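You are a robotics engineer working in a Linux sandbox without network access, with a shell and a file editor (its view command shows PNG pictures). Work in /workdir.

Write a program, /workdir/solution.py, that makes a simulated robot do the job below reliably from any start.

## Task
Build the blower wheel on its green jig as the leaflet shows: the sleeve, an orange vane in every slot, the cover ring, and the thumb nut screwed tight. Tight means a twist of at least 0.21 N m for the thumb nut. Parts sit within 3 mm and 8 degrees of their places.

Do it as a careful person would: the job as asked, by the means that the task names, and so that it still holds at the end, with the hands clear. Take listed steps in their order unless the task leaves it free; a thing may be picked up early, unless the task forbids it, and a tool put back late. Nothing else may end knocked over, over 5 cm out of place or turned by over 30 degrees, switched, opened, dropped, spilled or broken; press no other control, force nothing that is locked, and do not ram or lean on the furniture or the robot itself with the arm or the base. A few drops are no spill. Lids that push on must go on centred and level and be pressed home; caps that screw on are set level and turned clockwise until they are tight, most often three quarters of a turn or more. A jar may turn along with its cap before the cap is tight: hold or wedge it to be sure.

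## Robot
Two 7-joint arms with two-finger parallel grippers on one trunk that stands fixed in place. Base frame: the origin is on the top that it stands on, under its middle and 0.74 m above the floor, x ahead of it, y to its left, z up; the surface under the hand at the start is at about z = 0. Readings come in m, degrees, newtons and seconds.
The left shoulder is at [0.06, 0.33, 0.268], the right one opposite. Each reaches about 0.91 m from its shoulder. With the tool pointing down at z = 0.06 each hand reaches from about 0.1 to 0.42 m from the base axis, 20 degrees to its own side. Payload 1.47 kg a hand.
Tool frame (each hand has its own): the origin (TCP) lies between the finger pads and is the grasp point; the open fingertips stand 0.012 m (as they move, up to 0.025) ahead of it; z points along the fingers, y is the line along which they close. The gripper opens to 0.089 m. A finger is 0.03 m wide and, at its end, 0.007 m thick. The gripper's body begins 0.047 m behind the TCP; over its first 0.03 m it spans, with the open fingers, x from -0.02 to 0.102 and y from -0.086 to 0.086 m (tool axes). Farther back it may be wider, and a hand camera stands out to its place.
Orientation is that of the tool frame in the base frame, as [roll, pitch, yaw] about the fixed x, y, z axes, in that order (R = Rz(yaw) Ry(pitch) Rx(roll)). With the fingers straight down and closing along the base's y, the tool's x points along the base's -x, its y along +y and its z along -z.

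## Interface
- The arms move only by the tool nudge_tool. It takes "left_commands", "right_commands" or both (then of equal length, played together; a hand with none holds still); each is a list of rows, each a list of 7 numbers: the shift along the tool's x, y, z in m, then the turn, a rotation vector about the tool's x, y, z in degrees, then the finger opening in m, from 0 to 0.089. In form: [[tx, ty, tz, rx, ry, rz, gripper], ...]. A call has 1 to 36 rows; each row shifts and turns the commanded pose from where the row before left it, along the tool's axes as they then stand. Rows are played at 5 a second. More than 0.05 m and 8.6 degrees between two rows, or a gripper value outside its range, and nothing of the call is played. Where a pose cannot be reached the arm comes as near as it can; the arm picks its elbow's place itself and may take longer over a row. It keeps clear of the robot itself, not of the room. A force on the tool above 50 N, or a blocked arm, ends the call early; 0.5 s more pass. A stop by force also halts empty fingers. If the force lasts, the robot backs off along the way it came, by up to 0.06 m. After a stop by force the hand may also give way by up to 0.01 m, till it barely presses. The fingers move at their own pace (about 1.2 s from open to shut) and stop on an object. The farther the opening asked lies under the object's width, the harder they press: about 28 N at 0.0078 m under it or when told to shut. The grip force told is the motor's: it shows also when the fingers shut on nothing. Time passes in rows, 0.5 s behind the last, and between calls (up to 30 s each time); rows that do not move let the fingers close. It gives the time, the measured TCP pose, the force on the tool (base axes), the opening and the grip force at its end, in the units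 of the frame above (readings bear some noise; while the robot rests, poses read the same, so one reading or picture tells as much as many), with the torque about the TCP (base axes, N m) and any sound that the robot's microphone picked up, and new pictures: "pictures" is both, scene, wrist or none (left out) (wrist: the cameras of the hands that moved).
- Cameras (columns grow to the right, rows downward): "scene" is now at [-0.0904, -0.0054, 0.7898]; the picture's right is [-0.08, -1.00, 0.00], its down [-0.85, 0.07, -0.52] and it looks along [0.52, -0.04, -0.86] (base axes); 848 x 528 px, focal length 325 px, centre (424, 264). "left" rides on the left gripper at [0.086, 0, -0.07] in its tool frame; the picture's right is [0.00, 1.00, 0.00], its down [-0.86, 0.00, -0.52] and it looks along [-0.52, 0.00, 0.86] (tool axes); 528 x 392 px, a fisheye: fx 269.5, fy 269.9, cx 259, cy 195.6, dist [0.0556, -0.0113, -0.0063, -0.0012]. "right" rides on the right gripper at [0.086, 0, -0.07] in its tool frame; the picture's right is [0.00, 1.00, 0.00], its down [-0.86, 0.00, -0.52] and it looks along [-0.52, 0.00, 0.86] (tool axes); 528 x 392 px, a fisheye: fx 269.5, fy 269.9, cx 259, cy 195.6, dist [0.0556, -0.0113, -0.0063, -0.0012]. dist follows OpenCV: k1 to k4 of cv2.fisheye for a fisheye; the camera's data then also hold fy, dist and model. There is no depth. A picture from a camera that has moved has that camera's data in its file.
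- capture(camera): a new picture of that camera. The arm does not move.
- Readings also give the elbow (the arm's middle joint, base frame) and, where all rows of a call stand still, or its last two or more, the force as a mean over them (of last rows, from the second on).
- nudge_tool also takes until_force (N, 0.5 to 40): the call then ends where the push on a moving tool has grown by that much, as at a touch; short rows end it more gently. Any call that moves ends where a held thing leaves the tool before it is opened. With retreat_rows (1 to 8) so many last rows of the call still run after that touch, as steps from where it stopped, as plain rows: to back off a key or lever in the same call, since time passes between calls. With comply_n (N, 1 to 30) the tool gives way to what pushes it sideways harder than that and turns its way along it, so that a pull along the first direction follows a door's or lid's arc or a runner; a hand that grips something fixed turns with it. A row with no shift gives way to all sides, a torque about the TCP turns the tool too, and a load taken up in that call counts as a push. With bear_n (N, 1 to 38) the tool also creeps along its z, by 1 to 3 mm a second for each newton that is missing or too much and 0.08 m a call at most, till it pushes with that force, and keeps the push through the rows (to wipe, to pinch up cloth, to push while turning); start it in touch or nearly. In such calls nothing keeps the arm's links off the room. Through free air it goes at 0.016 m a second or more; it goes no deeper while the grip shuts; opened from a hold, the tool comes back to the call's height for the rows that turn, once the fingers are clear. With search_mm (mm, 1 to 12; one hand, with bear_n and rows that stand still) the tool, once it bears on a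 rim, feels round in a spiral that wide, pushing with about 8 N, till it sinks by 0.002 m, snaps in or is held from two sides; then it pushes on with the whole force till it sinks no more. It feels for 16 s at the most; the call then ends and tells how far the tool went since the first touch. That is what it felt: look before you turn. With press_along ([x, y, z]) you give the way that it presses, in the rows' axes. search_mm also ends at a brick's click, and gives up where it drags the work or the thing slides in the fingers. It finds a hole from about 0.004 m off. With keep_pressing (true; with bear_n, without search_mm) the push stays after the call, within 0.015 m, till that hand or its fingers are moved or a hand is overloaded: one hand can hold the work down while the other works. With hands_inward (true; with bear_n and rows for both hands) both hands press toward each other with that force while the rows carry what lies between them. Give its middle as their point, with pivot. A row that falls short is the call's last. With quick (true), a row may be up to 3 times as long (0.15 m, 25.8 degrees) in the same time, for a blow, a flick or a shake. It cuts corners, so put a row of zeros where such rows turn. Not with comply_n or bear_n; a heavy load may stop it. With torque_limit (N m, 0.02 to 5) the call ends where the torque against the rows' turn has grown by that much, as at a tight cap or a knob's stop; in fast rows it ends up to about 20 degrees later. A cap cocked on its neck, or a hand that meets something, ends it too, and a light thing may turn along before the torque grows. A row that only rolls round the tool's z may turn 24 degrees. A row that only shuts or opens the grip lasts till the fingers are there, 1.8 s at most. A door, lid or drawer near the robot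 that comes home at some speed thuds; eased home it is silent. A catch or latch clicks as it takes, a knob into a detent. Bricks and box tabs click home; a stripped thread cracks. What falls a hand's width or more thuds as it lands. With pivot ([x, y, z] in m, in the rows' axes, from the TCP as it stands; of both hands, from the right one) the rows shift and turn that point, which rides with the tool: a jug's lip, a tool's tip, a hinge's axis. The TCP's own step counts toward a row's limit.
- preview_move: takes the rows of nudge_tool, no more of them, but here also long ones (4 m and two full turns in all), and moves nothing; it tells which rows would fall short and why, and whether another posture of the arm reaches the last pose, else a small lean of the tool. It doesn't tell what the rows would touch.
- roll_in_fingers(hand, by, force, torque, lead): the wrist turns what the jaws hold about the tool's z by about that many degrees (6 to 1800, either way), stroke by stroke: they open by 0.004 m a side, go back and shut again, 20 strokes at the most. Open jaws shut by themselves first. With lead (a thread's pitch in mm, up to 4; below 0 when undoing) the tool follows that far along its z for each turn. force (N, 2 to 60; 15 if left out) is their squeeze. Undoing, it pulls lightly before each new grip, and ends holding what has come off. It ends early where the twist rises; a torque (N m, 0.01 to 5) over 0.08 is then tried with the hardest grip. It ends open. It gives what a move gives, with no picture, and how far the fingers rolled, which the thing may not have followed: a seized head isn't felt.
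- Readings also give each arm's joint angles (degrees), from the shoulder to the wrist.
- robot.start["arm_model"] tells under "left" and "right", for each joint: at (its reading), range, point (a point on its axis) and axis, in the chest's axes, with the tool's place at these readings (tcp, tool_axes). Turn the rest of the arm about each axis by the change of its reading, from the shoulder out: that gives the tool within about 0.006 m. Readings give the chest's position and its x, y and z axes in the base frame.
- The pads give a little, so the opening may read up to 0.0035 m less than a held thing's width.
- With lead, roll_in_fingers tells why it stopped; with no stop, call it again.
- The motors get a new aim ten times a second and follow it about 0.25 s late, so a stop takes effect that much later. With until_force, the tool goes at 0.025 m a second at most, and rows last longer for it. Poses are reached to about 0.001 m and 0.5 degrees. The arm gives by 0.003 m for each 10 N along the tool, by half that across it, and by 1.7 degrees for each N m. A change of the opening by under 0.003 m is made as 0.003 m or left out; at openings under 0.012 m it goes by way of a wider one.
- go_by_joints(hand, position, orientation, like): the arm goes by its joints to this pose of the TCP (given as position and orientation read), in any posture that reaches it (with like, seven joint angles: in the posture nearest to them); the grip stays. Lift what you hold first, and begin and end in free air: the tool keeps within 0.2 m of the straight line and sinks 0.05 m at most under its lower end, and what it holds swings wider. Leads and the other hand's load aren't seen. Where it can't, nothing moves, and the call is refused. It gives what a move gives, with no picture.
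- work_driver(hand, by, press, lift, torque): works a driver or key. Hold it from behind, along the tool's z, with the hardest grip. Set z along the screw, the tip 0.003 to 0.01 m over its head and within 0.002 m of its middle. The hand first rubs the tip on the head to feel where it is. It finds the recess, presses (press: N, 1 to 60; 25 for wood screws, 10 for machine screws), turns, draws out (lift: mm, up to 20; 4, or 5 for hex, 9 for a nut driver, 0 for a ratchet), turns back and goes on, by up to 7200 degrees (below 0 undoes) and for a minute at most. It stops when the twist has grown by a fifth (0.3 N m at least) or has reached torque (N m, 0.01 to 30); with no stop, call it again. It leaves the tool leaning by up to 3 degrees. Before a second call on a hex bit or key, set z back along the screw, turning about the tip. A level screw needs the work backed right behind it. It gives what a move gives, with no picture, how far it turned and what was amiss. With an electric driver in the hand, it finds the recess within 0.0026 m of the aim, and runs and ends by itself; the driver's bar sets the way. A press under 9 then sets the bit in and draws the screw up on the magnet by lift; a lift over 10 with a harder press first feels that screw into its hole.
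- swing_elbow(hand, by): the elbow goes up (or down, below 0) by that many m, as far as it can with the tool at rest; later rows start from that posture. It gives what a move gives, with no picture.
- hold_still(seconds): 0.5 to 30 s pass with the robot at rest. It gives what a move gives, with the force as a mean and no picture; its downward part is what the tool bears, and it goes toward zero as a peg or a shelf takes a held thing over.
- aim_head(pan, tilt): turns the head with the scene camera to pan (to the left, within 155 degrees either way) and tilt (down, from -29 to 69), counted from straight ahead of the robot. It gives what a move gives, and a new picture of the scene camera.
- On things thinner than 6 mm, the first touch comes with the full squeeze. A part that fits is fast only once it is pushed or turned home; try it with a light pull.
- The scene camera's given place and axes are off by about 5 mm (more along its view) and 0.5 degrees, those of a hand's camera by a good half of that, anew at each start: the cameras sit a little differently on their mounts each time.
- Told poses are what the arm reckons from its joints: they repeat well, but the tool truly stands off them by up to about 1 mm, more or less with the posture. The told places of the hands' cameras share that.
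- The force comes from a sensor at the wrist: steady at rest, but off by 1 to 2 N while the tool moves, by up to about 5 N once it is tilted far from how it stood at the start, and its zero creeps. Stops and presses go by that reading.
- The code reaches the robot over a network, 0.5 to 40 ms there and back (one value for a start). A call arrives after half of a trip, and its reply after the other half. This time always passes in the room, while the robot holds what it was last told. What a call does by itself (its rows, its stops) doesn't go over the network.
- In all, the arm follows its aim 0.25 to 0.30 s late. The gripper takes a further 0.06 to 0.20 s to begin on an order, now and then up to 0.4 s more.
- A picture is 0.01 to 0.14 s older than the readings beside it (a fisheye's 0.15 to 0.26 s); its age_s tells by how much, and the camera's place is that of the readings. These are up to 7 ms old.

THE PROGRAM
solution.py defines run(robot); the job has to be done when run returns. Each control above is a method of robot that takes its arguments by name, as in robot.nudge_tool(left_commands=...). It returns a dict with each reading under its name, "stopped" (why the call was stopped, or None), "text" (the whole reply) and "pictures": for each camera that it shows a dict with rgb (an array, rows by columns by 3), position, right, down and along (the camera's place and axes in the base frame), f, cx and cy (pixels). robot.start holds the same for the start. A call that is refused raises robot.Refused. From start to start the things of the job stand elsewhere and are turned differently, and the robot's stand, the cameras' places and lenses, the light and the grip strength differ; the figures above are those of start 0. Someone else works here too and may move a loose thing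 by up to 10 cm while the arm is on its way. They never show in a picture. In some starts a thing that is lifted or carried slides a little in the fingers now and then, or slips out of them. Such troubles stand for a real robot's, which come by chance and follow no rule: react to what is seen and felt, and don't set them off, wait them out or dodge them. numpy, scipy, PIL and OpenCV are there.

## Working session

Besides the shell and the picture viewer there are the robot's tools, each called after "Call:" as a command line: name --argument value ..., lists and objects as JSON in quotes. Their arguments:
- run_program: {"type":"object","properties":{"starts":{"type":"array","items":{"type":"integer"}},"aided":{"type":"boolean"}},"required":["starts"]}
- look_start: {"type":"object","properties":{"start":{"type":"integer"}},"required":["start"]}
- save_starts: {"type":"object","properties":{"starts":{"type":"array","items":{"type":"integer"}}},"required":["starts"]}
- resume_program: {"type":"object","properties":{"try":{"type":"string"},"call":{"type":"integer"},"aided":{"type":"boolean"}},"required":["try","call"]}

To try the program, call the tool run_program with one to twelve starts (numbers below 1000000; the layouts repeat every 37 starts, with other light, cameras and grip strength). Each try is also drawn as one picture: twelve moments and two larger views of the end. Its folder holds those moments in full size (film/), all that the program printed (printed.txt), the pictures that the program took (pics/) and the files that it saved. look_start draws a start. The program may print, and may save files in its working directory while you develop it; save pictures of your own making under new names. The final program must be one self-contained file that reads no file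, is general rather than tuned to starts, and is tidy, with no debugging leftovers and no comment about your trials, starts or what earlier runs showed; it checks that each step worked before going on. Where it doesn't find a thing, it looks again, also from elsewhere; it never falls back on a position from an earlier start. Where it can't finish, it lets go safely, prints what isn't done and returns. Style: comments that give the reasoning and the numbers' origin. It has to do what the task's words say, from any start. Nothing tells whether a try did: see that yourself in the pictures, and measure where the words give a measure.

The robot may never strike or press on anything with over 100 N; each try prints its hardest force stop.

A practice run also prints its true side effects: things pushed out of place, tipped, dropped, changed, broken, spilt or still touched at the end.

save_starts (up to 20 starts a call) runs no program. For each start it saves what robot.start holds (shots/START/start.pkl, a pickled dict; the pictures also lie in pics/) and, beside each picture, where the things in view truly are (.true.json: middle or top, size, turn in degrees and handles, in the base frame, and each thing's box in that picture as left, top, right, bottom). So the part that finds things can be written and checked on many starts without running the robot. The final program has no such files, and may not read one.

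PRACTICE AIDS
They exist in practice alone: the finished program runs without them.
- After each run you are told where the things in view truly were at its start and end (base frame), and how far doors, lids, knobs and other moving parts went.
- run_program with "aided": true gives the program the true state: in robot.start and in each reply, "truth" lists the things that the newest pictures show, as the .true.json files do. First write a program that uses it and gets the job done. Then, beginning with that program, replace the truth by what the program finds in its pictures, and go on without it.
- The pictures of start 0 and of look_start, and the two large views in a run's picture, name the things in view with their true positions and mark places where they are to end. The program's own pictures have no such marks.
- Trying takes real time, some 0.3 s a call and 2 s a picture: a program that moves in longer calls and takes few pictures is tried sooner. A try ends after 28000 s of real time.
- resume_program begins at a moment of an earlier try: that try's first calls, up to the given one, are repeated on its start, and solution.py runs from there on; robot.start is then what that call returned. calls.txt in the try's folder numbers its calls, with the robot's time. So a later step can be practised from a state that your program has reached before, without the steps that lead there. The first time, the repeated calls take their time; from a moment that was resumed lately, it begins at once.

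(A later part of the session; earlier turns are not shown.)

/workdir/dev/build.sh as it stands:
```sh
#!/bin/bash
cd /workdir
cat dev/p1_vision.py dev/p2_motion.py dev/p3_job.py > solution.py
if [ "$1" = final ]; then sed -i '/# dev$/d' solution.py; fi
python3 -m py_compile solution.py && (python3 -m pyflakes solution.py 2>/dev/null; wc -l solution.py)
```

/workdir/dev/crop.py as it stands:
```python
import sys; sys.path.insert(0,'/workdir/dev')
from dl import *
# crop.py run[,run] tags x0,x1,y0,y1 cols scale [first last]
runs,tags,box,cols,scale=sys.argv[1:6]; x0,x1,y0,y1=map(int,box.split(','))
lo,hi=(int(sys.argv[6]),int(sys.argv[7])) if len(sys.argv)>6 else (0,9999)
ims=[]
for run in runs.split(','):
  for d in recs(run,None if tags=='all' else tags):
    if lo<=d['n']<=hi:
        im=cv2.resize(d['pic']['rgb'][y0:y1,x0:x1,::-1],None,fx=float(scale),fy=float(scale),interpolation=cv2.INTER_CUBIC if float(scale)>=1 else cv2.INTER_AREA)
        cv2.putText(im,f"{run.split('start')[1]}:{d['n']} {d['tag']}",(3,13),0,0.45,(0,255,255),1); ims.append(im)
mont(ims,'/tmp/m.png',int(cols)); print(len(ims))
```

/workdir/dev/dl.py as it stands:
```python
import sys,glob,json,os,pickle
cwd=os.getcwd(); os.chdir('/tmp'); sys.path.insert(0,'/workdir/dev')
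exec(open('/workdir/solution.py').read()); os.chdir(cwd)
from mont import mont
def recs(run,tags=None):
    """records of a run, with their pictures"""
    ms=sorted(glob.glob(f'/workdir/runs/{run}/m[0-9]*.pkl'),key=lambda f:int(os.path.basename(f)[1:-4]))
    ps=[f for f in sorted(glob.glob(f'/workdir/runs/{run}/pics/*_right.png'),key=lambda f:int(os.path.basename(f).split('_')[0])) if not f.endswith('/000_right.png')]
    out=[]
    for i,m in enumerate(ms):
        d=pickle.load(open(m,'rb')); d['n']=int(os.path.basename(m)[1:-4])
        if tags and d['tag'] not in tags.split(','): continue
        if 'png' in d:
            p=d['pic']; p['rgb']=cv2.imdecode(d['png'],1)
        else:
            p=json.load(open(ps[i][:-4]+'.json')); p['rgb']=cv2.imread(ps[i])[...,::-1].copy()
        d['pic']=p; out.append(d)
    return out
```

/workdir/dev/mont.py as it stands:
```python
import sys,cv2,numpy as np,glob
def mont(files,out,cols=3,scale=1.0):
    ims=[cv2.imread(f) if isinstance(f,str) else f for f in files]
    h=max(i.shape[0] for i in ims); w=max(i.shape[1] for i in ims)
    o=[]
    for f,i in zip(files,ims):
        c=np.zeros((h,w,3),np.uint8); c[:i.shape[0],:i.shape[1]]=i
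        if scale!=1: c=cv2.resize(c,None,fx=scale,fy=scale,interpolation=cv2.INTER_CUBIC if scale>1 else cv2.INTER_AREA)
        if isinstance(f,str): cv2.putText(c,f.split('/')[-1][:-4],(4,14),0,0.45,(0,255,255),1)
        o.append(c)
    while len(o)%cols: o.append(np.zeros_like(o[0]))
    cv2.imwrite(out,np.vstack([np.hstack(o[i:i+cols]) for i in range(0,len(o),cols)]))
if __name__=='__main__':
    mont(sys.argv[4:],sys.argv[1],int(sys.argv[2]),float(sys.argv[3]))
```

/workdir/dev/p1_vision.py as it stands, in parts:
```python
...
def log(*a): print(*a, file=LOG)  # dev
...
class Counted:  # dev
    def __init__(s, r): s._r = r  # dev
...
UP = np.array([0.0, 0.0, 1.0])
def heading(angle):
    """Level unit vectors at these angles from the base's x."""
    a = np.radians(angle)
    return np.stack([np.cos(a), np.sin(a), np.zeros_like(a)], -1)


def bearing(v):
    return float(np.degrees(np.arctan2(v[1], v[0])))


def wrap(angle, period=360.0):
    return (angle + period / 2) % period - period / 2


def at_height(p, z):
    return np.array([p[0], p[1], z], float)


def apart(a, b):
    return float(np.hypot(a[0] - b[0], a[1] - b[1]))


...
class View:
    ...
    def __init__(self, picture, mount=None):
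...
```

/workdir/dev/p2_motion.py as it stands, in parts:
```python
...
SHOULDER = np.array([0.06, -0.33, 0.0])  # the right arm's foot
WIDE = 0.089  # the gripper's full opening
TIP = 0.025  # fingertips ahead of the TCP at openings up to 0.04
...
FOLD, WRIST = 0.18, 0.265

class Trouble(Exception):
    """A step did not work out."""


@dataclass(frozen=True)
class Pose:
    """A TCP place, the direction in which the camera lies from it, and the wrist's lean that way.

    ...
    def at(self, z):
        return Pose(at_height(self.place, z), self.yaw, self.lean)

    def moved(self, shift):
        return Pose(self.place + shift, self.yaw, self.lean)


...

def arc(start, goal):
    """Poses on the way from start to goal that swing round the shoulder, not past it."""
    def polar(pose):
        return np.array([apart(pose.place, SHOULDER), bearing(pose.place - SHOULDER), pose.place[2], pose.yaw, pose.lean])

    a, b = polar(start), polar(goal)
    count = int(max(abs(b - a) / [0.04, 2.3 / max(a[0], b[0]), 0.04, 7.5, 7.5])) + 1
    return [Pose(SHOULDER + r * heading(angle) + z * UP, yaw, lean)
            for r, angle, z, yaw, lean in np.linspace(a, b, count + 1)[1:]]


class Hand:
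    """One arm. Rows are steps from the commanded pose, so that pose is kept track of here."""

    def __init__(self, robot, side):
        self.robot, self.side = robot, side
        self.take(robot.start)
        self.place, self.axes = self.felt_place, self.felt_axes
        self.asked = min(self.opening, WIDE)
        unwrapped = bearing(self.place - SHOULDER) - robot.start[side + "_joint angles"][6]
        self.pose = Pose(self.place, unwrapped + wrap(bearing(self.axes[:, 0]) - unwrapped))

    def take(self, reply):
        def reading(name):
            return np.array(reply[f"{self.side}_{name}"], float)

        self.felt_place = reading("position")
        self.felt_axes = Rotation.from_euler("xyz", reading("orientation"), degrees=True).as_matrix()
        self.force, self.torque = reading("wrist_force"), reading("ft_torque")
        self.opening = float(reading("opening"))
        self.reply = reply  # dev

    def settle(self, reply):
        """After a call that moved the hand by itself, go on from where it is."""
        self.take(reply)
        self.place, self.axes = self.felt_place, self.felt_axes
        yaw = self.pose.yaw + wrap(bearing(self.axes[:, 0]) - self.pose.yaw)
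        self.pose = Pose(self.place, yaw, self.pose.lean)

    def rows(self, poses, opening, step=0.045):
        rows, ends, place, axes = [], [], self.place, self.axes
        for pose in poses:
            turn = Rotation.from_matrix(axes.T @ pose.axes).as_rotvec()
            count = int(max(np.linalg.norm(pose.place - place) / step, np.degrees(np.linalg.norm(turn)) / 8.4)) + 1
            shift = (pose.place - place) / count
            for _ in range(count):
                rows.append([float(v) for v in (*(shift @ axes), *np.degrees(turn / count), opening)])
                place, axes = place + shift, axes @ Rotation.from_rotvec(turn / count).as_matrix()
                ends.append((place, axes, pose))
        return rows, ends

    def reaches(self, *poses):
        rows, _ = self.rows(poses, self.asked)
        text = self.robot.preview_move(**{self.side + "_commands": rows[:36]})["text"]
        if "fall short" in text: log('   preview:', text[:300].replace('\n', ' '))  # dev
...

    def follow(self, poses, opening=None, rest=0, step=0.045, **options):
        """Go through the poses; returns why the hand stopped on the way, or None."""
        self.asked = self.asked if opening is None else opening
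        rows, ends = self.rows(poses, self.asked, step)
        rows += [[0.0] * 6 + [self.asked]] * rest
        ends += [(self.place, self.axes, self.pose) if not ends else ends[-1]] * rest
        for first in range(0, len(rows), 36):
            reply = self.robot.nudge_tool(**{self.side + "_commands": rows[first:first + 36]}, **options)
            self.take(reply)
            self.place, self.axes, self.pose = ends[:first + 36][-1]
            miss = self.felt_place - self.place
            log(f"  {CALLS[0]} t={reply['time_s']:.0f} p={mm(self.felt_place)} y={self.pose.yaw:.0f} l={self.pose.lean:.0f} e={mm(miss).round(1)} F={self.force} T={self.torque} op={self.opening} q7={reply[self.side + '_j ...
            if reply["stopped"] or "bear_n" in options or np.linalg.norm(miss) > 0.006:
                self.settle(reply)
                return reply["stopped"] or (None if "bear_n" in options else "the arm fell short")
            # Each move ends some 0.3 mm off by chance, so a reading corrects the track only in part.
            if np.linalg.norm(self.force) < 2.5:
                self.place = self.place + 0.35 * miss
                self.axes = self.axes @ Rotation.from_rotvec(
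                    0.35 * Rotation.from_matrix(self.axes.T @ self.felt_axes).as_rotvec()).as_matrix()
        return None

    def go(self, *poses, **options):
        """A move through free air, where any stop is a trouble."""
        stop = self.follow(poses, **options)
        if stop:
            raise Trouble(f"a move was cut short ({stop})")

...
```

View /tmp/m.png

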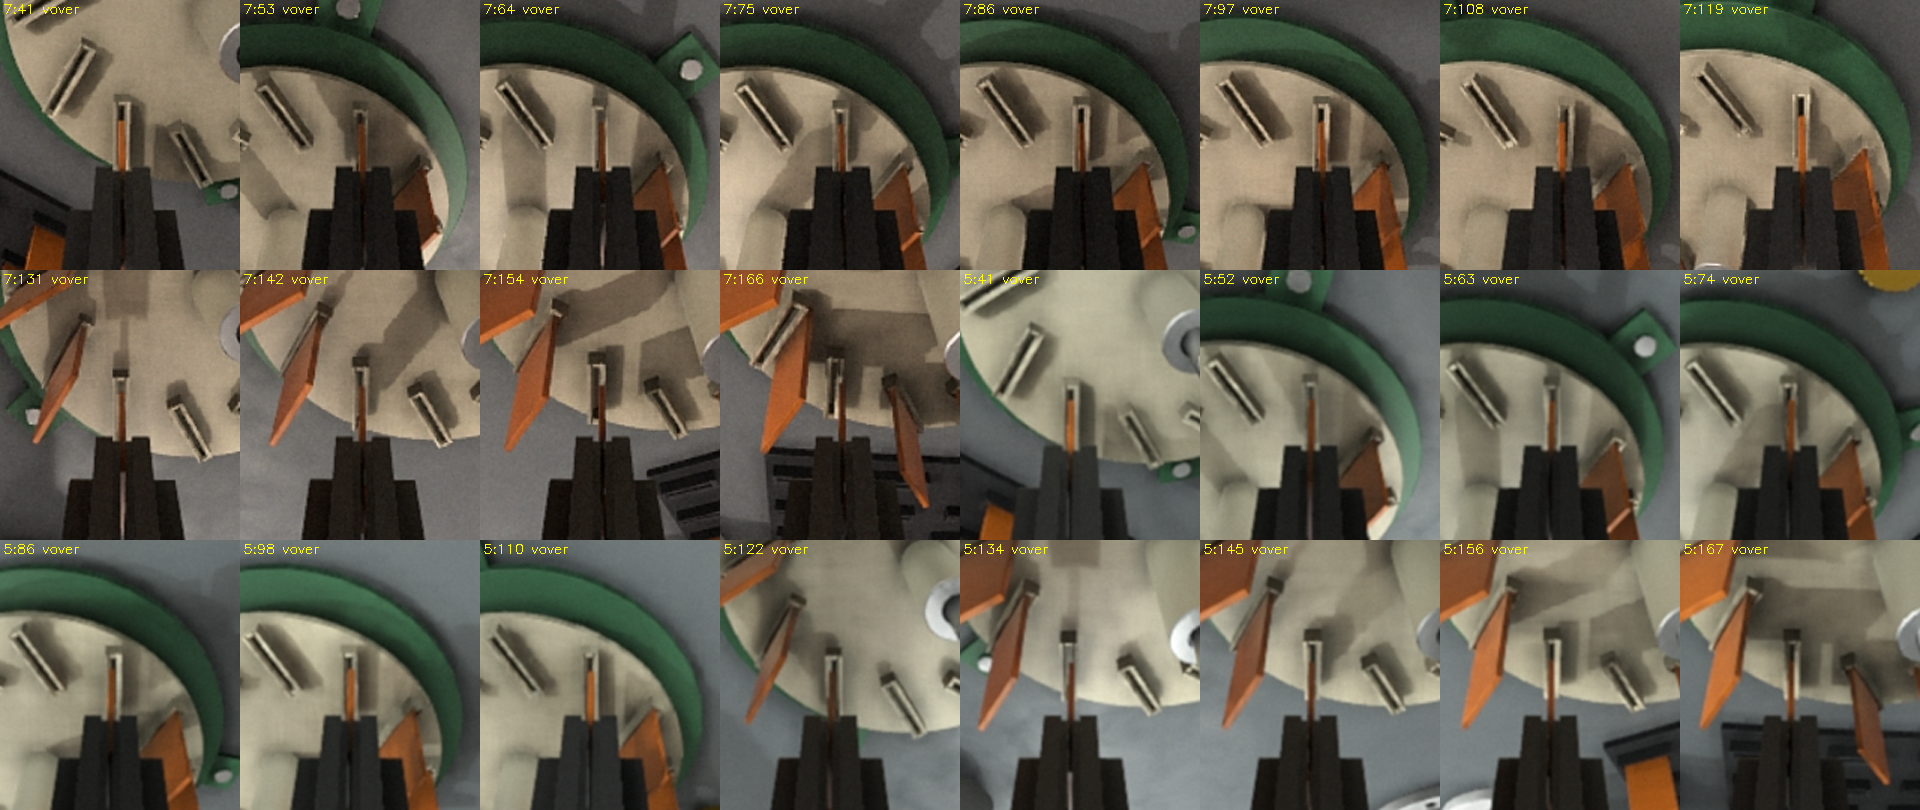

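```bash
cd /workdir; cat > /tmp/a.py <<'E'
import sys; sys.path.insert(0,'/workdir/dev')
from dl import *
for s in (3,5,6,7,8,9,10,12,13):
    r=recs(f'013_start{s}','vover,over')
    print(s,[ next(((t['yaw']) for t in d['truth'] if t['name']=='wheel disc'),None) for d in r])
    print('   ',set(tuple(t['centre']) for d in r for t in d['truth'] if t['name']=='wheel disc'))
E
python3 /tmp/a.py
```

```text
3 [-90.0, -90.0, -90.0, -90.0, -90.0, -90.0, -90.0, -90.0, -90.0, -90.0, -90.0, -90.0, -90.0, -90.0, -90.0]
    {(0.225, -0.175, 0.053)}
5 [-90.0, -90.0, -90.0, -90.0, -90.0, -91.0, -90.0, -90.0, -89.0, -90.0, -90.0, -90.0, -90.0, -90.0, -90.0]
    {(0.225, -0.125, 0.053)}
6 [-90.0, -90.0, -90.0, -90.0, -90.0, -90.0, -90.0, -90.0, -90.0, -89.0, -90.0, -90.0, -90.0, -90.0, -90.0]
    {(0.275, -0.225, 0.053)}
7 [-90.0, -90.0, -90.0, -90.0, -90.0, -90.0, -91.0, -91.0, -90.0, -90.0, -90.0, -90.0, -93.0, -91.0, -91.0]
    {(0.225, -0.075, 0.053)}
8 [-90.0, -90.0, -90.0, -90.0, -90.0, -90.0, -90.0, -89.0, -89.0, -89.0, -89.0, -90.0, -90.0, -91.0]
    {(0.275, -0.225, 0.053)}
9 [-90.0, -90.0, -90.0, -90.0, -90.0, -90.0, -90.0, -90.0, -91.0, -89.0, -89.0, -90.0, -90.0, -90.0]
    {(0.225, -0.175, 0.053)}
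10 [-90.0, -90.0, -90.0, -90.0, -90.0, -89.0, -90.0, -90.0, -90.0, -90.0, -90.0, -90.0, -90.0, -90.0, -90.0]
    {(0.275, -0.225, 0.053)}
12 [-90.0, -90.0, -90.0, -90.0, -90.0, -90.0, -90.0, -90.0, -90.0, -90.0, -90.0, -90.0, -90.0, -90.0, -89.0]
    {(0.275, -0.175, 0.053)}
13 [-90.0, -90.0, -90.0, -90.0, -90.0, -90.0, -90.0, -90.0, -90.0, -90.0, -90.0, -90.0, -90.0, -90.0, -90.0]
    {(0.225, -0.125, 0.053)}
```

```bash
cd /workdir; tail -24 runs/013_start11/log.txt | cut -c1-260; cat runs/013_start11/printed.txt; grep -c . runs/013_start11/calls.txt; tail -12 runs/013_start11/calls.txt | cut -c1-250; echo; tail -14 runs/013_start8/log.txt | cut -c1-260; echo; tail -12 runs/013_start9/log.txt | cut -c1-260
```

```text
   held now [-0.87 -0.12  4.6 ] [1.0, 0.7333333333333333]
  30 t=66 p=[ 274.2 -175.6  111.2] y=36 l=0 e=[-0.  -0.3 -0.3] F=[ 0.6  0.7 -0.1] T=[0.01 0.   0.  ] op=0.0164 q7=-8.2 
  31 t=74 p=[ 274.2 -175.4   75.4] y=36 l=0 e=[-0.2 -0.2 -0.2] F=[ 0.5  0.3 -0.3] T=[0.   0.03 0.  ] op=0.0164 q7=-7.9 
  32 t=76 p=[ 274.1 -175.2   71.3] y=36 l=0 e=[-0.3  0.   3.7] F=[0.8 0.4 0.7] T=[-0.05  0.01  0.  ] op=0.0164 q7=-7.8 stopped in row 6 (right hand): the force on the tool changed by as much as was asked; the commanded pose now lies on the row's line, as far a
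   left -0.3
  33 look seated
  34 t=77 p=[ 274.1 -175.2   71.3] y=36 l=0 e=[0. 0. 0.] F=[0.  0.3 0.1] T=[-0.05 -0.01  0.  ] op=0.0299 q7=-7.8 
  35 t=78 p=[ 273.5 -176.   160.3] y=36 l=0 e=[-0.6 -0.8  0.3] F=[0.2 0.3 0. ] T=[-0.05  0.02 -0.01] op=0.0299 q7=-8.1 
  36 t=81 p=[ 233.1 -390.    82.8] y=0 l=0 e=[-0.7 -0.4 -0.7] F=[0.2 0.2 0.3] T=[-0.05  0.04  0.  ] op=0.0239 q7=5.0 
  37 t=83 p=[ 233.9 -389.9   58.6] y=0 l=0 e=[ 0.1 -0.3  0.1] F=[0.5 0.1 0.1] T=[-0.01  0.07  0.01] op=0.0239 q7=15.3 
  38 t=85 p=[ 233.9 -389.8   58.5] y=0 l=0 e=[ 0.1 -0.1 -0. ] F=[ 0.1  0.4 -0.1] T=[-0.02  0.03  0.  ] op=0.0021 q7=15.3 
  39 look vgrip
  40 t=86 p=[ 233.8 -390.    71.1] y=0 l=0 e=[ 0.  -0.4  0.6] F=[ 0.1  0.1 -0.1] T=[-0.03  0.   -0.01] op=0.0029 q7=14.5 
  41 t=87 p=[ 236.2 -390.7  157.7] y=-55 l=0 e=[ -38.4 -157.4   66.2] F=[-0.1  0.1 -0.1] T=[-0.04  0.    0.  ] op=0.0 q7=14.9 stopped in row 3 (right hand): the held thing left the tool; the commanded pose is now the measured one
TROUBLE a move was cut short (stopped in row 3 (right hand): the held thing left the tool; the commanded pose is now the measured one)
  42 t=88 p=[ 236.5 -390.7  199.9] y=0 l=0 e=[ 0.3  0.  -0.1] F=[ 0.2  0.1 -0.1] T=[-0.03  0.04 -0.01] op=0.0 q7=14.9 
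  43 t=91 p=[ 350.4 -400.1  249.7] y=0 l=0 e=[ 0.4 -0.1 -0.3] F=[0.1 0.4 0.1] T=[-0.07  0.02  0.01] op=0.0889 q7=15.3 
  44 look survey
  45 t=94 p=[ 350.1 -190.3  249.9] y=0 l=0 e=[ 0.1 -0.3 -0.1] F=[ 0.3  0.2 -0.1] T=[-0.03  0.06 -0.01] op=0.0889 q7=38.5 
  46 look survey
  47 t=97 p=[350.6  30.3 249.6] y=0 l=0 e=[ 0.6  0.3 -0.4] F=[ 0.4  0.1 -0.2] T=[-0.04  0.05 -0.01] op=0.0889 q7=51.7 
  48 look survey
  49 t=98 p=[350.1  29.9 200.4] y=0 l=0 e=[ 0.1 -0.1  0.4] F=[ 0.3  0.4 -0.1] T=[-0.08  0.04 -0.01] op=0.0889 q7=51.1 
  50 look end
a move was cut short (stopped in row 3 (right hand): the held thing left the tool; the commanded pose is now the measured one)
50
39 84.9 s capture
40 86.0 s nudge_tool
41 87.1 s nudge_tool
42 87.8 s nudge_tool
43 90.6 s nudge_tool
44 90.6 s capture
45 93.8 s nudge_tool
46 93.8 s capture
47 97.0 s nudge_tool
48 97.0 s capture
49 98.0 s nudge_tool
50 98.1 s capture

  197 look gripped
   held [-2.6  -0.25 19.59] [-2.62  0.66 19.59] [0.75, 0.75] spoke 0.0
  198 t=380 p=[ 122.8 -251.6   41.7] y=60 l=20 e=[-0.2 -0.4  0.1] F=[ 0.3 -0.4 -0.8] T=[ 0.04  0.06 -0.02] op=0.0285 q7=29.0 
  199 t=381 p=[ 123.  -252.2  154. ] y=26 l=20 e=[-159.4  -30.8   21.5] F=[ 0.3 -0.7 -0.8] T=[ 0.08  0.06 -0.03] op=0.0285 q7=30.7 
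TROUBLE a move was cut short (the arm fell short)
  200 t=382 p=[ 122.7 -252.   199.9] y=60 l=20 e=[-0.3  0.2 -0.1] F=[ 0.4 -0.6 -1. ] T=[ 0.05  0.09 -0.03] op=0.0285 q7=9.4 
  201 t=387 p=[ 349.2 -400.1  250.9] y=0 l=0 e=[-0.8 -0.1  0.9] F=[-0.2 -0.3 -0.1] T=[ 0.03 -0.02  0.  ] op=0.0887 q7=17.1 
  202 look survey
  203 t=391 p=[ 349.6 -189.8  251. ] y=0 l=0 e=[-0.4  0.2  1. ] F=[-0.1  0.  -0.2] T=[-0.01 -0.02  0.01] op=0.0887 q7=40.4 
  204 look survey
  205 t=394 p=[349.5  30.  251. ] y=0 l=0 e=[-0.5  0.   1. ] F=[-0.1 -0.4  0.1] T=[ 0.05 -0.01  0.  ] op=0.0887 q7=52.0 
  206 look survey
  207 t=395 p=[350.   29.3 200.4] y=0 l=0 e=[ 0.  -0.7  0.4] F=[ 0.  -0.1  0.5] T=[0.01 0.01 0.  ] op=0.0887 q7=51.3 
  208 look end

  187 t=368 p=[ 223.4 -175.3  159.8] y=-13 l=0 e=[-0.1  0.1 -0.2] F=[-0.2  0.1 -0.2] T=[ 0.02 -0.02  0.  ] op=0.0335 q7=88.3 
  188 t=374 p=[ 111.1 -198.2  159.8] y=150 l=26 e=[ 6.7 18.1 67.8] F=[-0.2 -0.5 -0.2] T=[ 0.08 -0.02  0.04] op=0.049 q7=-21.5 stopped in row 29 (right hand): the arm was blocked (arm near the robot's body); the commanded pose is now the measured one
TROUBLE a move was cut short (stopped in row 29 (right hand): the arm was blocked (arm near the robot's body); the commanded pose is now the measured one)
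  189 t=375 p=[ 111.1 -197.8  199.9] y=150 l=26 e=[ 0.   0.4 -0.1] F=[-0.2 -0.1  0.2] T=[ 0.03 -0.01  0.02] op=0.049 q7=-20.2 
  190 t=382 p=[ 348.7 -400.5  251.4] y=0 l=0 e=[-1.3 -0.5  1.4] F=[-0.3 -0.3  0.2] T=[ 0.04 -0.03  0.  ] op=0.0889 q7=39.1 
  191 look survey
  192 t=385 p=[ 349.5 -190.2  250.3] y=0 l=0 e=[-0.5 -0.2  0.3] F=[-0.2 -0.4 -0.2] T=[ 0.07 -0.02  0.01] op=0.0889 q7=64.8 
  193 look survey
  194 t=388 p=[350.4  29.8 250. ] y=0 l=0 e=[ 0.4 -0.2  0. ] F=[-0.3 -0.2 -0.2] T=[ 0.03 -0.04  0.  ] op=0.0889 q7=70.8 
  195 look survey
  196 t=389 p=[349.8  30.2 199.7] y=0 l=0 e=[-0.2  0.2 -0.3] F=[-0.5 -0.3 -0.1] T=[ 0.08 -0.03  0.  ] op=0.0889 q7=72.0 
  197 look end
```

```bash
cd /workdir; cat tab.py; python3 - <<'E'
import pickle,numpy as np
d=pickle.load(open('/workdir/shots/0/start.pkl','rb'))
print(d.keys()); 
import json; print(json.dumps(d['arm_model']['right'],default=lambda o:o.tolist()))
E
```

```text
import json,pickle,numpy as np
for s in range(37):
    th={}
    for c in ('scene','left','right'):
        for t in json.load(open(f'shots/{s}/pics/000_{c}.true.json'))['things']:
            th[(t['name'],tuple(t['centre']))]=t
    st=pickle.load(open(f'shots/{s}/start.pkl','rb'))
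    v=[t for (n,_),t in th.items() if 'vane' in n]
    print(s,'L',st['left_position'],'R',st['right_position'],st['head pan, tilt'], 'f',st['pictures']['scene']['f'],st['pictures']['left']['f'], st['pictures']['scene']['rgb'].shape,st['pictures']['left']['rgb'].shape)
    if v:
        c=np.array([t['centre'] for t in v]); print('    vanes',len(v),c.min(0),c.max(0),{t['yaw'] for t in v},{tuple(t['size']) for t in v})
    for (n,_),t in th.items():
        if 'vane' not in n: print('   ',n,t['centre'],t['size'],t['yaw'])
dict_keys(['stopped', 'text', 'time_s', 'left_position', 'left_orientation', 'left_wrist_force', 'left_ft_torque', 'left_opening', 'left_grip_force', 'left_joint angles', 'left_elbow', 'right_position', 'right_orientation', 'right_wrist_force', 'right_ft_torque', 'right_opening', 'right_grip_force', 'right_joint angles', 'right_elbow', 'chest position', 'chest axes', 'head pan, tilt', 'pictures', 'arm_model'])
{"at": [-72.15, -14.69, 0.45, 109.85, 0.11, 84.88, 108.28], "range": [[-175.0, 175.0], [-116.0, 118.0], [-175.0, 175.0], [-3.0, 181.0], [-175.0, 175.0], [-95.0, 178.0], [-175.0, 175.0]], "point": [[0.06, -0.33, 0.0], [0.06, -0.33, 0.0], [0.0372, -0.2593, 0.2835], [0.0532, -0.3075, 0.2968], [0.1625, -0.638, 0.3432], [0.1625, -0.638, 0.3432], [0.1863, -0.7101, 0.2461]], "axis": [[0.0, 0.0, 1.0], [0.9518, 0.3066, 0.0], [-0.0778, 0.2414, 0.9673], [0.9495, 0.3137, -0.002], [0.3123, -0.9457, -0.0898], [0.9496, 0.3136, 0.0], [-0.0002, 0.0006, -1.0]], "slides": [false, false, false, false, false, false, false], "tcp": [0.1863, -0.71, 0.0963], "tool_axes": [[-1.0, 0.0002, 0.0002], [0.0002, 1.0, 0.0006], [-0.0002, 0.0006, -1.0]]}
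```

```bash
cd /workdir; cat > /tmp/lay.py <<'E'
import json,pickle,numpy as np
L={}
for s in range(37):
    th={}
    for c in ('scene','left','right'):
        for t in json.load(open(f'/workdir/shots/{s}/pics/000_{c}.true.json'))['things']:
            th[(t['name'],tuple(t['centre']))]=t
    v=np.array([t['centre'] for (n,_),t in th.items() if 'vane' in n])
    o={n:np.array(t['centre'][:2]) for (n,_),t in th.items() if 'vane' not in n}
    S=np.array([0.06,-0.33])
    f=lambda n:('%4.0f,%4.0f r%3.0f'%(*o[n]*1000,np.linalg.norm(o[n]-S)*1000)) if n in o else '      -       '
    print('%2d'%s,'disc',f('wheel disc'),'| sl',f('spacer sleeve'),'| nut',f('thumb nut'),'| ring',f('cover ring'),'| v',len(v),(v.min(0)[:2]*1000).round() if len(v) else '',(v.max(0)[:2]*1000).round() if len(v) else '')
E
python3 /tmp/lay.py
```

```text
 0 disc       -        | sl  109,-231 r110 | nut  345,-336 r285 | ring  198,  66 r419 | v 12 [ 184. -377.] [ 296. -263.]
 1 disc       -        | sl  393,-149 r379 | nut  124,-433 r121 | ring  333,  -3 r426 | v 12 [ 234. -477.] [ 346. -363.]
 2 disc       -        | sl  436,-167 r410 | nut  360,  68 r498 | ring  222,  14 r380 | v 12 [ 234. -427.] [ 346. -313.]
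 3 disc       -        | sl   94,-161 r172 | nut  363, -23 r431 | ring  193,  19 r373 | v 12 [ 184. -427.] [ 296. -313.]
 4 disc       -        | sl  125,-127 r213 | nut  486,-347 r426 | ring  260,  29 r411 | v 12 [ 234. -427.] [ 346. -313.]
 5 disc       -        | sl   64,-196 r134 | nut  354,-123 r360 | ring  290,  72 r463 | v 12 [ 184. -377.] [ 296. -263.]
 6 disc       -        | sl  199,-116 r255 | nut  413,-407 r361 | ring  317, -33 r393 | v 12 [ 234. -477.] [ 346. -363.]
 7 disc       -        | sl  112,-189 r150 | nut  289,-394 r238 | ring  290, 129 r513 | v 12 [ 184. -327.] [ 296. -213.]
 8 disc       -        | sl  430,-243 r380 | nut  118,-258 r 92 | ring  257, -25 r363 | v 12 [ 234. -477.] [ 346. -363.]
 9 disc       -        | sl  381,-421 r334 | nut  114,-222 r121 | ring  281,  44 r434 | v 12 [ 184. -427.] [ 296. -313.]
10 disc       -        | sl  428,-393 r373 | nut  410,-171 r384 | ring  349, -23 r422 | v 12 [ 234. -477.] [ 346. -363.]
11 disc       -        | sl  422,-230 r376 | nut  421,-130 r413 | ring  312,  36 r444 | v 12 [ 234. -427.] [ 346. -313.]
12 disc       -        | sl  404, -75 r428 | nut  423,-327 r363 | ring  306,  57 r459 | v 12 [ 234. -427.] [ 346. -313.]
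13 disc       -        | sl  336,-218 r298 | nut  280,-442 r247 | ring  269,  96 r475 | v 12 [ 184. -377.] [ 296. -263.]
14 disc       -        | sl  121,-145 r195 | nut  392,-126 r390 | ring  236,  73 r440 | v 12 [ 234. -377.] [ 346. -263.]
15 disc       -        | sl  425,  13 r501 | nut  390,-217 r349 | ring  305,  55 r456 | v 12 [ 234. -377.] [ 346. -263.]
16 disc       -        | sl  419,-297 r361 | nut  146,-482 r175 | ring  340,   9 r440 | v 12 [ 234. -427.] [ 346. -313.]
17 disc       -        | sl  409,-198 r373 | nut  142, -70 r273 | ring  300,  35 r437 | v 12 [ 234. -427.] [ 346. -313.]
18 disc       -        | sl  384,-322 r324 | nut  446,-430 r399 | ring  315,  63 r468 | v 12 [ 234. -377.] [ 346. -263.]
19 disc       -        | sl  356,-210 r319 | nut  356,-142 r351 | ring  291, 135 r519 | v 12 [ 184. -327.] [ 296. -213.]
20 disc       -        | sl  413,-253 r361 | nut  183,-301 r126 | ring  322,  17 r435 | v 12 [ 234. -427.] [ 346. -313.]
21 disc       -        | sl  111,-144 r193 | nut  420,-417 r370 | ring  293,  29 r428 | v 12 [ 234. -427.] [ 346. -313.]
22 disc       -        | sl  435,   2 r501 | nut  434,-425 r386 | ring  249,  38 r414 | v 12 [ 234. -427.] [ 346. -313.]
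23 disc       -        | sl  385, -87 r406 | nut  391,-130 r387 | ring  311,  54 r459 | v 12 [ 234. -427.] [ 346. -313.]
24 disc       -        | sl  388,-367 r330 | nut  445,-387 r389 | ring  347,  -9 r431 | v 12 [ 234. -477.] [ 346. -363.]
25 disc       -        | sl  386, -87 r407 | nut  390,-476 r361 | ring  312,  73 r475 | v 12 [ 234. -427.] [ 346. -313.]
26 disc       -        | sl  417,-310 r358 | nut  409,  92 r548 | ring  268,  72 r453 | v 12 [ 234. -377.] [ 346. -263.]
27 disc       -        | sl  164,-279 r116 | nut  413,-442 r370 | ring  342,  62 r483 | v 12 [ 234. -427.] [ 346. -313.]
28 disc       -        | sl  121, -11 r325 | nut  296,-483 r281 | ring  296,  39 r438 | v 12 [ 184. -427.] [ 296. -313.]
29 disc       -        | sl  129, 103 r438 | nut  466,-385 r410 | ring  303, 129 r519 | v 12 [ 234. -377.] [ 346. -263.]
30 disc       -        | sl  411, -19 r469 | nut  123,-183 r160 | ring  304,  66 r465 | v 12 [ 234. -427.] [ 346. -313.]
31 disc       -        | sl  387,-402 r335 | nut  409,-327 r349 | ring  336,  -2 r429 | v 12 [ 234. -477.] [ 346. -363.]
32 disc       -        | sl  403,-354 r344 | nut  249,-487 r246 | ring  304,  11 r419 | v 12 [ 234. -427.] [ 346. -313.]
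33 disc       -        | sl  410,-125 r406 | nut  405,-187 r373 | ring  351,  38 r469 | v 12 [ 234. -427.] [ 346. -313.]
34 disc       -        | sl  172,-192 r178 | nut  429,-125 r422 | ring  378,   5 r462 | v 12 [ 234. -427.] [ 346. -313.]
35 disc       -        | sl  429,-265 r375 | nut  138,-129 r216 | ring  320,  13 r430 | v 12 [ 234. -427.] [ 346. -313.]
36 disc       -        | sl  398,-276 r342 | nut  421,-482 r392 | ring  239,  26 r398 | v 12 [ 234. -427.] [ 346. -313.]
```

```bash
cd /workdir; tail -22 runs/013_start8/calls.txt | head -14; grep -n "t=37[0-9]" runs/013_start8/log.txt | cut -c1-200; tail -14 runs/013_start9/calls.txt | head -6
cat dev/p1_vision.py dev/p2_motion.py > solution.py
cat >> solution.py <<'E'

def run(robot):
    hand=Hand(robot,'right')
    hand.pose=Pose(hand.place,60,20)
    print(robot.start['right_joint angles'])
    up=hand.pose.at(0.16)
    roomy=Pose(at_height(SHOULDER+0.22*heading(bearing(up.place-SHOULDER)),0.16),60,0)
    rows,_=hand.rows([up]+arc(up,roomy),0.0)
    print(len(rows),robot.preview_move(right_commands=rows)['text'])
    r=robot.nudge_tool(right_commands=rows); print(r['text'])
E
```

```text
187 366.3 s nudge_tool
188 367.4 s nudge_tool
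189 371.3 s nudge_tool
190 371.4 s preview_move
191 371.4 s capture
192 372.2 s nudge_tool
193 375.4 s nudge_tool
194 376.5 s nudge_tool
195 376.6 s capture
196 378.4 s nudge_tool
197 378.4 s capture
198 379.6 s nudge_tool
199 380.8 s nudge_tool
200 382.3 s nudge_tool
245:  189 t=371 p=[ 122.5 -250.6   91.5] y=60 l=20 e=[-0.2 -0.2 -0.1] F=[-0.1 -0.1 -0.5] T=[-0.02  0.03  0.01] op=0.0487 q7=15.6 
248:  192 t=372 p=[ 123.2 -251.1   81.7] y=60 l=20 e=[0.2 0.1 0.1] F=[ 0.3 -0.3 -0.1] T=[ 0.04  0.07 -0.01] op=0.0487 q7=15.3 
249:  193 t=375 p=[ 123.3 -251.1   31.3] y=60 l=20 e=[ 0.3  0.1 -0.3] F=[ 0.1 -0.7 -0.3] T=[ 0.06  0.05 -0.02] op=0.0487 q7=29.6 
250:  194 t=376 p=[ 123.4 -250.8   31.5] y=60 l=20 e=[ 0.3  0.4 -0. ] F=[ 0.2 -0.6 -0.3] T=[ 0.05  0.05 -0.02] op=0.0487 q7=29.6 
253:  196 t=378 p=[ 123.5 -250.8   31.5] y=60 l=20 e=[ 0.3  0.2 -0. ] F=[ 0.3 -0.7 -0.1] T=[ 0.04  0.05 -0.02] op=0.0285 q7=29.6 
184 365.5 s nudge_tool
185 365.5 s capture
186 366.9 s nudge_tool
187 367.9 s nudge_tool
188 374.2 s nudge_tool
189 374.9 s nudge_tool
```

Call:
resume_program --try "013_start8" --call 198

```text
start 8: the program ran to its end; ended at 381 s after 2 calls; force stops 0; side effects: bw nut is still touched; picture: runs/014_start8/film.png
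truly, at the start (base frame, m): orange vane middle [0.234, -0.363, 0.027], turned 0.0 degrees; orange vane middle [0.234, -0.401, 0.027], turned 0.0 degrees; orange vane middle [0.234, -0.439, 0.027], turned 0.0 degrees; orange vane middle [0.234, -0.477, 0.027], turned 0.0 degrees; orange vane middle [0.29, -0.363, 0.027], turned 0.0 degrees; orange vane middle [0.29, -0.401, 0.027], turned 0.0 degrees; orange vane middle [0.29, -0.439, 0.027], turned 0.0 degrees; orange vane middle [0.29, -0.477, 0.027], turned 0.0 degrees; orange vane middle [0.346, -0.363, 0.027], turned 0.0 degrees; orange vane middle [0.346, -0.401, 0.027], turned 0.0 degrees; orange vane middle [0.346, -0.439, 0.027], turned 0.0 degrees; orange vane middle [0.346, -0.477, 0.027], turned 0.0 degrees; spacer sleeve middle [0.43, -0.243, 0.021], turned 110.0 degrees; cover ring middle [0.257, -0.025, 0.009], turned -163.0 degrees; thumb nut middle [0.118, -0.258, 0.007], turned 40.0 degrees; small black dome nut middle [0.455, 0.14, 0.012], turned -82.0 degrees
truly, at the end (base frame, m): orange vane middle [0.275, -0.167, 0.046], turned 125.0 degrees; orange vane middle [0.274, -0.283, 0.046], turned -55.0 degrees; orange vane middle [0.303, -0.275, 0.046], turned -25.0 degrees; orange vane middle [0.325, -0.196, 0.046], turned 65.0 degrees; orange vane middle [0.325, -0.254, 0.046], turned 5.0 degrees; orange vane middle [0.333, -0.225, 0.046], turned 35.0 degrees; orange vane middle [0.304, -0.175, 0.046], turned 95.0 degrees; orange vane middle [0.224, -0.196, 0.046], turned 4.0 degrees; orange vane middle [0.246, -0.175, 0.046], turned -25.0 degrees; orange vane middle [0.217, -0.225, 0.046], turned 35.0 degrees; orange vane middle [0.225, -0.253, 0.046], turned 65.0 degrees; orange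 vane middle [0.246, -0.275, 0.046], turned 95.0 degrees; spacer sleeve middle [0.275, -0.225, 0.046], turned 46.0 degrees; cover ring middle [0.274, -0.225, 0.076], turned 150.0 degrees; thumb nut middle [0.118, -0.259, 0.129], turned 40.0 degrees; wheel disc middle [0.275, -0.225, 0.053], turned -90.0 degrees
[92.4, -59.5, -60.1, 180.8, -49.5, 76.5, 29.0]
6 right hand would fall short: row 3 (row 3: the arm would meet the robot's body; short by 0.007 m and 0.0 degrees; another posture of the arm reaches the last pose)
time_s: 380.8
left_position: [0.25, 0.45, 0.34]
left_orientation: [-180.0, -0.1, 180.0]
left_wrist_force: [0.1, 0.2, 0.7]
left_ft_torque: [-0.03, 0.02, 0.0]
left_opening: 0.0887
left_grip_force: 0.1
left_joint angles: [43.2, -72.0, -32.0, 134.0, -32.7, 111.5, -160.9]
left_elbow: [-0.1142, 0.5321, 0.401]
right_position: [0.1228, -0.2523, 0.1532]
right_orientation: [-179.6, 19.6, 60.1]
right_wrist_force: [-0.1, -1.2, -1.0]
right_ft_torque: [0.12, 0.01, -0.02]
right_opening: 0.0285
right_grip_force: 28.2
right_joint angles: [96.2, -76.7, -37.5, 169.7, -26.4, 101.8, 30.5]
right_elbow: [0.1211, -0.6011, 0.376]
right hand out of reach, approached as far as the arm can: row 3 (row 3: the arm would meet the robot's body; short by 0.007 m and 0.0 degrees)
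right joints allow a turn about the tool's z of: [10.0, 0.0]
chest position: [0.0001, -0.0, 0.2679]
chest axes: [[1.0, 0.0, 0.0], [0.0, 1.0, 0.0], [0.0, 0.0, 1.0]]
head pan, tilt: [-27.2, 63.0]
```

```bash
cd /workdir; ./dev/build.sh; cat > dev/held.py <<'E'
import sys; sys.path.insert(0,'/workdir/dev')
from dl import *
# true pose of the held thing in the tool frame, where it differs from the usual
for f in sorted(glob.glob(f'/workdir/runs/{sys.argv[1]}_start*'),key=lambda f:int(f.split('start')[1])):
    out=[]
    for d in recs(os.path.basename(f),'vover,over'):
        if not d['truth']: continue
        c=[t for t in d['truth'] if t['name']!='wheel disc']
        if not c: continue
        t=min(c,key=lambda t:np.linalg.norm(np.array(t['centre'])-d['place']))
        q=(np.array(t['centre'])-d['place'])@d['axes']*1000
        lean=np.degrees(np.arcsin(-d['axes'][2,0]))
        if d['tag']=='vover':
            e=(np.array(t['centre'])-(d['place']+0.025*d['axes'][:,2]-0.0065*UP))@d['axes']*1000
            if abs(e).max()>1.7 or t['tilt']>1: out.append(f"{d['n']}:v{e.round(1)}t{t['tilt']}")
        else: out.append(f"{d['n']}:{t['name'][-4:]}{q.round(0)}t{t['tilt']}")
    print(f.split('start')[1],' '.join(out))
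E
python3 dev/held.py 013; grep -B3 -A3 "corner \[.*-0.014" runs/013_start8/log.txt | cut -c1-150
```

```text
936 solution.py
3 29:eeve[ 1.  0. 28.]t0 178:ring[-1.  0. 21.]t0 195: nut[-0.  1. 21.]t0
5 29:eeve[ 0.  0. 30.]t0 183:ring[ 0.  1. 22.]t0 199: nut[ 0.  0. 21.]t0
6 29:eeve[ 0.  1. 26.]t0 181:ring[-0. -0. 21.]t0 197: nut[-0. -0. 21.]t0
7 29:eeve[ 0. -0. 28.]t0 183:ring[-0.  0. 23.]t0 200: nut[-0. -0. 20.]t0
8 29:eeve[ 0.  0. 28.]t0 183:ring[ 0. -0. 22.]t0
9 29:eeve[ 0.  0. 25.]t0 182:ring[-0. -0. 22.]t0
10 30:eeve[-1. -0. 27.]t0 180:ring[ 0.  0. 22.]t0 206: nut[-0. -0. 21.]t0
11 29:eeve[-0. -0. 25.]t1
12 29:eeve[-1.  1. 25.]t0 181:ring[ 1.  0. 22.]t0 198: nut[ 1.  0. 22.]t0
13 29:eeve[ 0. -0. 26.]t0 182:ring[ 0. -0. 23.]t1 198: nut[ 0.  0. 21.]t0
  165 t=325 p=[ 345.5 -478.5   70.6] y=0 l=0 e=[ 0.3 -0.4  0.1] F=[-0.3  0.   0.2] T=[ 0.   -0.03  0.  ] op=0.0019 q7=13.6 
  166 t=330 p=[ 244.6 -276.3   90.9] y=95 l=0 e=[-0.6 -0.2 -0.6] F=[-0.2 -0.6  0.3] T=[ 0.08 -0.02  0.  ] op=0.0019 q7=-40.9 
  167 look vover
   corner [ 0.0002 -0.0142] [ 0.47 -0.   52.5 ]
   local [ 0.89 -0.74  0.  ] 0.4166666666666667
  168 t=335 p=[ 245.2 -276.    77.4] y=95 l=0 e=[-0.   0.1  4.9] F=[-0.5 -0.3  0.8] T=[ 0.04 -0.06  0.  ] op=0.0019 q7=-40.6 stopped in row 18 (right 
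   VANE 8 left -0.1 lean 0
```

```bash
cd /workdir; python3 dev/crop.py 013_start8 vover 200,320,140,260 4 3.5 130 170
```

```text
4
```

View /tmp/m.png

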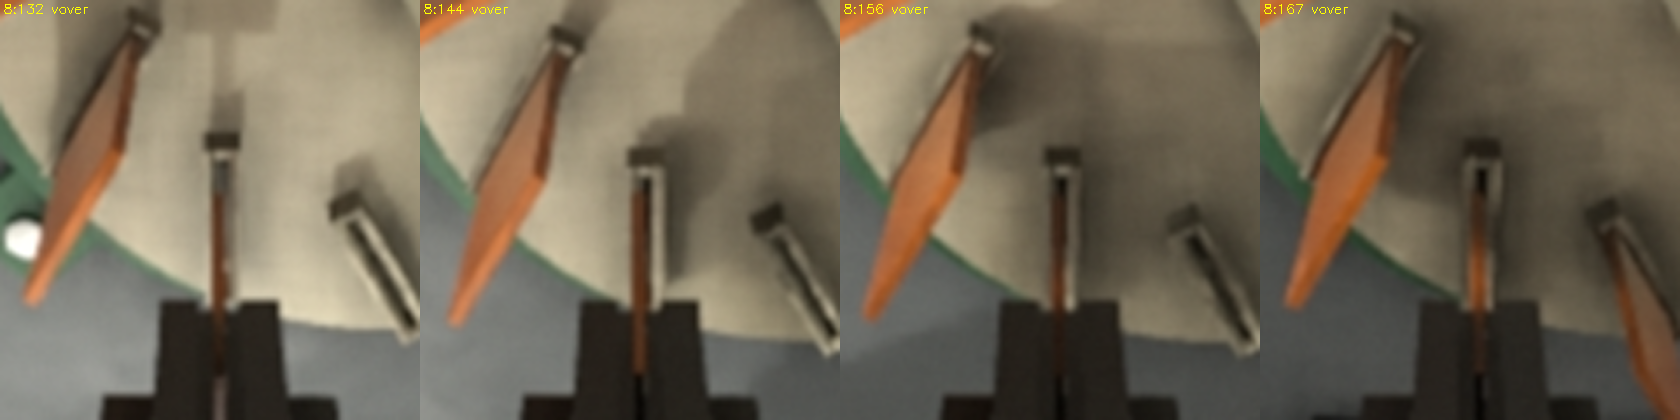

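```bash
cd /workdir; python3 - <<'E'
import re
p=open('dev/p2_motion.py').read()
p=p.replace('''class Trouble(Exception):
    """A step did not work out."""
''','''class Trouble(Exception):
    """A step did not work out."""


class Dropped(Trouble):
    """What was held has left the fingers."""
''')
p=p.replace('''def arc(start, goal):''','''def arc(start, goal, stride=1):''')
p=p.replace('''[0.04, 2.3 / max(a[0], b[0]), 0.04, 7.5, 7.5])) + 1''','''[0.04, 2.3 / max(a[0], b[0]), 0.04, 7.5, 7.5]) / stride) + 1''')
a=p.index('    def __init__(self, robot, side):'); b=p.index('    def follow(')
p=p[:a]+'''    def __init__(self, robot, side):
        self.robot, self.side = robot, side
        self.settle(robot.start)
        self.asked = min(self.opening, WIDE)

    def take(self, reply):
        def reading(name):
            return np.array(reply[f"{self.side}_{name}"], float)

        self.felt_place = reading("position")
        self.felt_axes = Rotation.from_euler("xyz", reading("orientation"), degrees=True).as_matrix()
        self.force, self.opening = reading("wrist_force"), float(reading("opening"))
        self.last_joint = float(reading("joint angles")[6])
        self.reply, self.torque = reply, reading("ft_torque")  # dev

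    def settle(self, reply):
        """After a call that did not end on its last row, go on from where the hand is."""
        self.take(reply)
        self.place, self.axes = self.felt_place, self.felt_axes
        about = bearing(self.place - SHOULDER) - self.last_joint
        self.pose = Pose(self.place, about + wrap(bearing(self.axes[:, 0]) - about),
                         float(np.degrees(np.arcsin(-self.axes[2, 0]))))

    def rows(self, poses, opening, step, turn_step=8.4):
        """Rows through the poses, and the track after each of them."""
        rows, ends, place, axes = [], [], self.place, self.axes
        for pose in poses:
            turn = Rotation.from_matrix(axes.T @ pose.axes).as_rotvec()
            count = int(max(np.linalg.norm(pose.place - place) / step, np.degrees(np.linalg.norm(turn)) / turn_step)) + 1
            shift = (pose.place - place) / count
            for _ in range(count):
                rows.append([float(v) for v in (*(shift @ axes), *np.degrees(turn / count), opening)])
                place, axes = place + shift, axes @ Rotation.from_rotvec(turn / count).as_matrix()
                ends.append((place, axes, pose))
        return rows, ends

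    def reaches(self, poses):
        rows, _ = self.rows(poses, self.asked, step=1.0, turn_step=90)
        text = self.robot.preview_move(**{self.side + "_commands": rows[:36]})["text"]
        self.text = text  # dev
        if "fall short" in text: log('   preview:', len(rows), text[:200].replace('\\n', ' '))  # dev
        return "fall short" not in text

'''+p[b:]
p=p.replace('''                self.settle(reply)
                return reply["stopped"] or''','''                self.settle(reply)
                if "left the tool" in (reply["stopped"] or ""):
                    raise Dropped("it slipped out of the fingers")
                return reply["stopped"] or''')
open('dev/p2_motion.py','w').write(p)
E
cat dev/p1_vision.py dev/p2_motion.py > solution.py
cat >> solution.py <<'E'

def run(robot):
    left = Hand(robot, "left")
    x, y, _ = left.place
    left.go(*(Pose(np.array(p), left.pose.yaw) for p in ((x - 0.03, y, 0.34), (0.36, 0.1, 0.34), (0.25, 0.45, 0.34))))
    hand=Hand(robot,'right')
    start=hand.pose.at(0.32)
    home=Pose(np.array([0.26,-0.2,0.16]),30.)
    hand.go(start,*arc(start,home.at(0.3)),home)
    res={}
    for az in (-60,10,55,90):
      for r in (0.092,0.12,0.15):
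        top=SHOULDER+r*heading(az)+0.014*UP
        for rel in (-60,-30,0,30,60):
          for lean in (8,14,20,26,32):
            g=Pose(top,az+rel,lean); g=g.moved(-(0.011-0.015*np.sin(np.radians(lean)))*UP-TIP*g.axes[:,2])
            if apart(g.place-WRIST*g.axes[:,2],SHOULDER)<0.165: continue
            roomy=Pose(SHOULDER+0.22*heading(bearing(g.place-SHOULDER))+0.16*UP,g.yaw)
            out=''
            for z in (0.10,0.16):
                up=g.at(z)
                way=arc(home,roomy,4)+arc(roomy,up,2)+[g,up]+arc(up,roomy,2)
                ok=hand.reaches(way)
                n0=len(arc(home,roomy,4)); n1=len(arc(roomy,up,2))
                res[az,r,rel,lean,z]=(ok,hand.text[:200],n0,n1,apart(g.place-WRIST*g.axes[:,2],SHOULDER))
                pickle.dump(res,open('res.pkl','wb'))
E
```

```text
(no output)
```

Call:
run_program --starts '[9]'

```text
start 9: the program ran to its end; ended at 19 s after 482 calls; force stops 0; side effects: none; picture: runs/015_start9/film.png
truly, at the start (base frame, m): orange vane middle [0.184, -0.313, 0.027], turned 0.0 degrees; orange vane middle [0.184, -0.351, 0.027], turned 0.0 degrees; orange vane middle [0.184, -0.389, 0.027], turned 0.0 degrees; orange vane middle [0.184, -0.427, 0.027], turned 0.0 degrees; orange vane middle [0.24, -0.313, 0.027], turned 0.0 degrees; orange vane middle [0.24, -0.351, 0.027], turned 0.0 degrees; orange vane middle [0.24, -0.389, 0.027], turned 0.0 degrees; orange vane middle [0.24, -0.427, 0.027], turned 0.0 degrees; orange vane middle [0.296, -0.313, 0.027], turned 0.0 degrees; orange vane middle [0.296, -0.351, 0.027], turned 0.0 degrees; orange vane middle [0.296, -0.389, 0.027], turned 0.0 degrees; orange vane middle [0.296, -0.427, 0.027], turned 0.0 degrees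; spacer sleeve middle [0.381, -0.421, 0.021], turned 21.0 degrees; cover ring middle [0.281, 0.044, 0.009], turned -137.0 degrees; thumb nut middle [0.114, -0.222, 0.007], turned -53.0 degrees; leaflet middle [0.523, -0.168, 0.133], turned -89.0 degrees
truly, at the end (base frame, m): orange vane middle [0.184, -0.313, 0.027], turned 0.0 degrees; orange vane middle [0.184, -0.351, 0.027], turned 0.0 degrees; orange vane middle [0.184, -0.389, 0.027], turned 0.0 degrees; orange vane middle [0.184, -0.427, 0.027], turned 0.0 degrees; orange vane middle [0.24, -0.313, 0.027], turned 0.0 degrees; orange vane middle [0.24, -0.351, 0.027], turned 0.0 degrees; orange vane middle [0.24, -0.389, 0.027], turned 0.0 degrees; orange vane middle [0.24, -0.427, 0.027], turned 0.0 degrees; orange vane middle [0.296, -0.313, 0.027], turned 0.0 degrees; orange vane middle [0.296, -0.351, 0.027], turned 0.0 degrees; orange vane middle [0.296, -0.389, 0.027], turned 0.0 degrees; orange vane middle [0.296, -0.427, 0.027], turned 0.0 degrees; spacer sleeve middle [0.381, -0.421, 0.021], turned 21.0 degrees; cover ring middle [0.281, 0.044, 0.009], turned -137.0 degrees; thumb nut middle [0.114, -0.222, 0.007], turned -53.0 degrees; wheel disc middle [0.225, -0.175, 0.053], turned -90.0 degrees
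```

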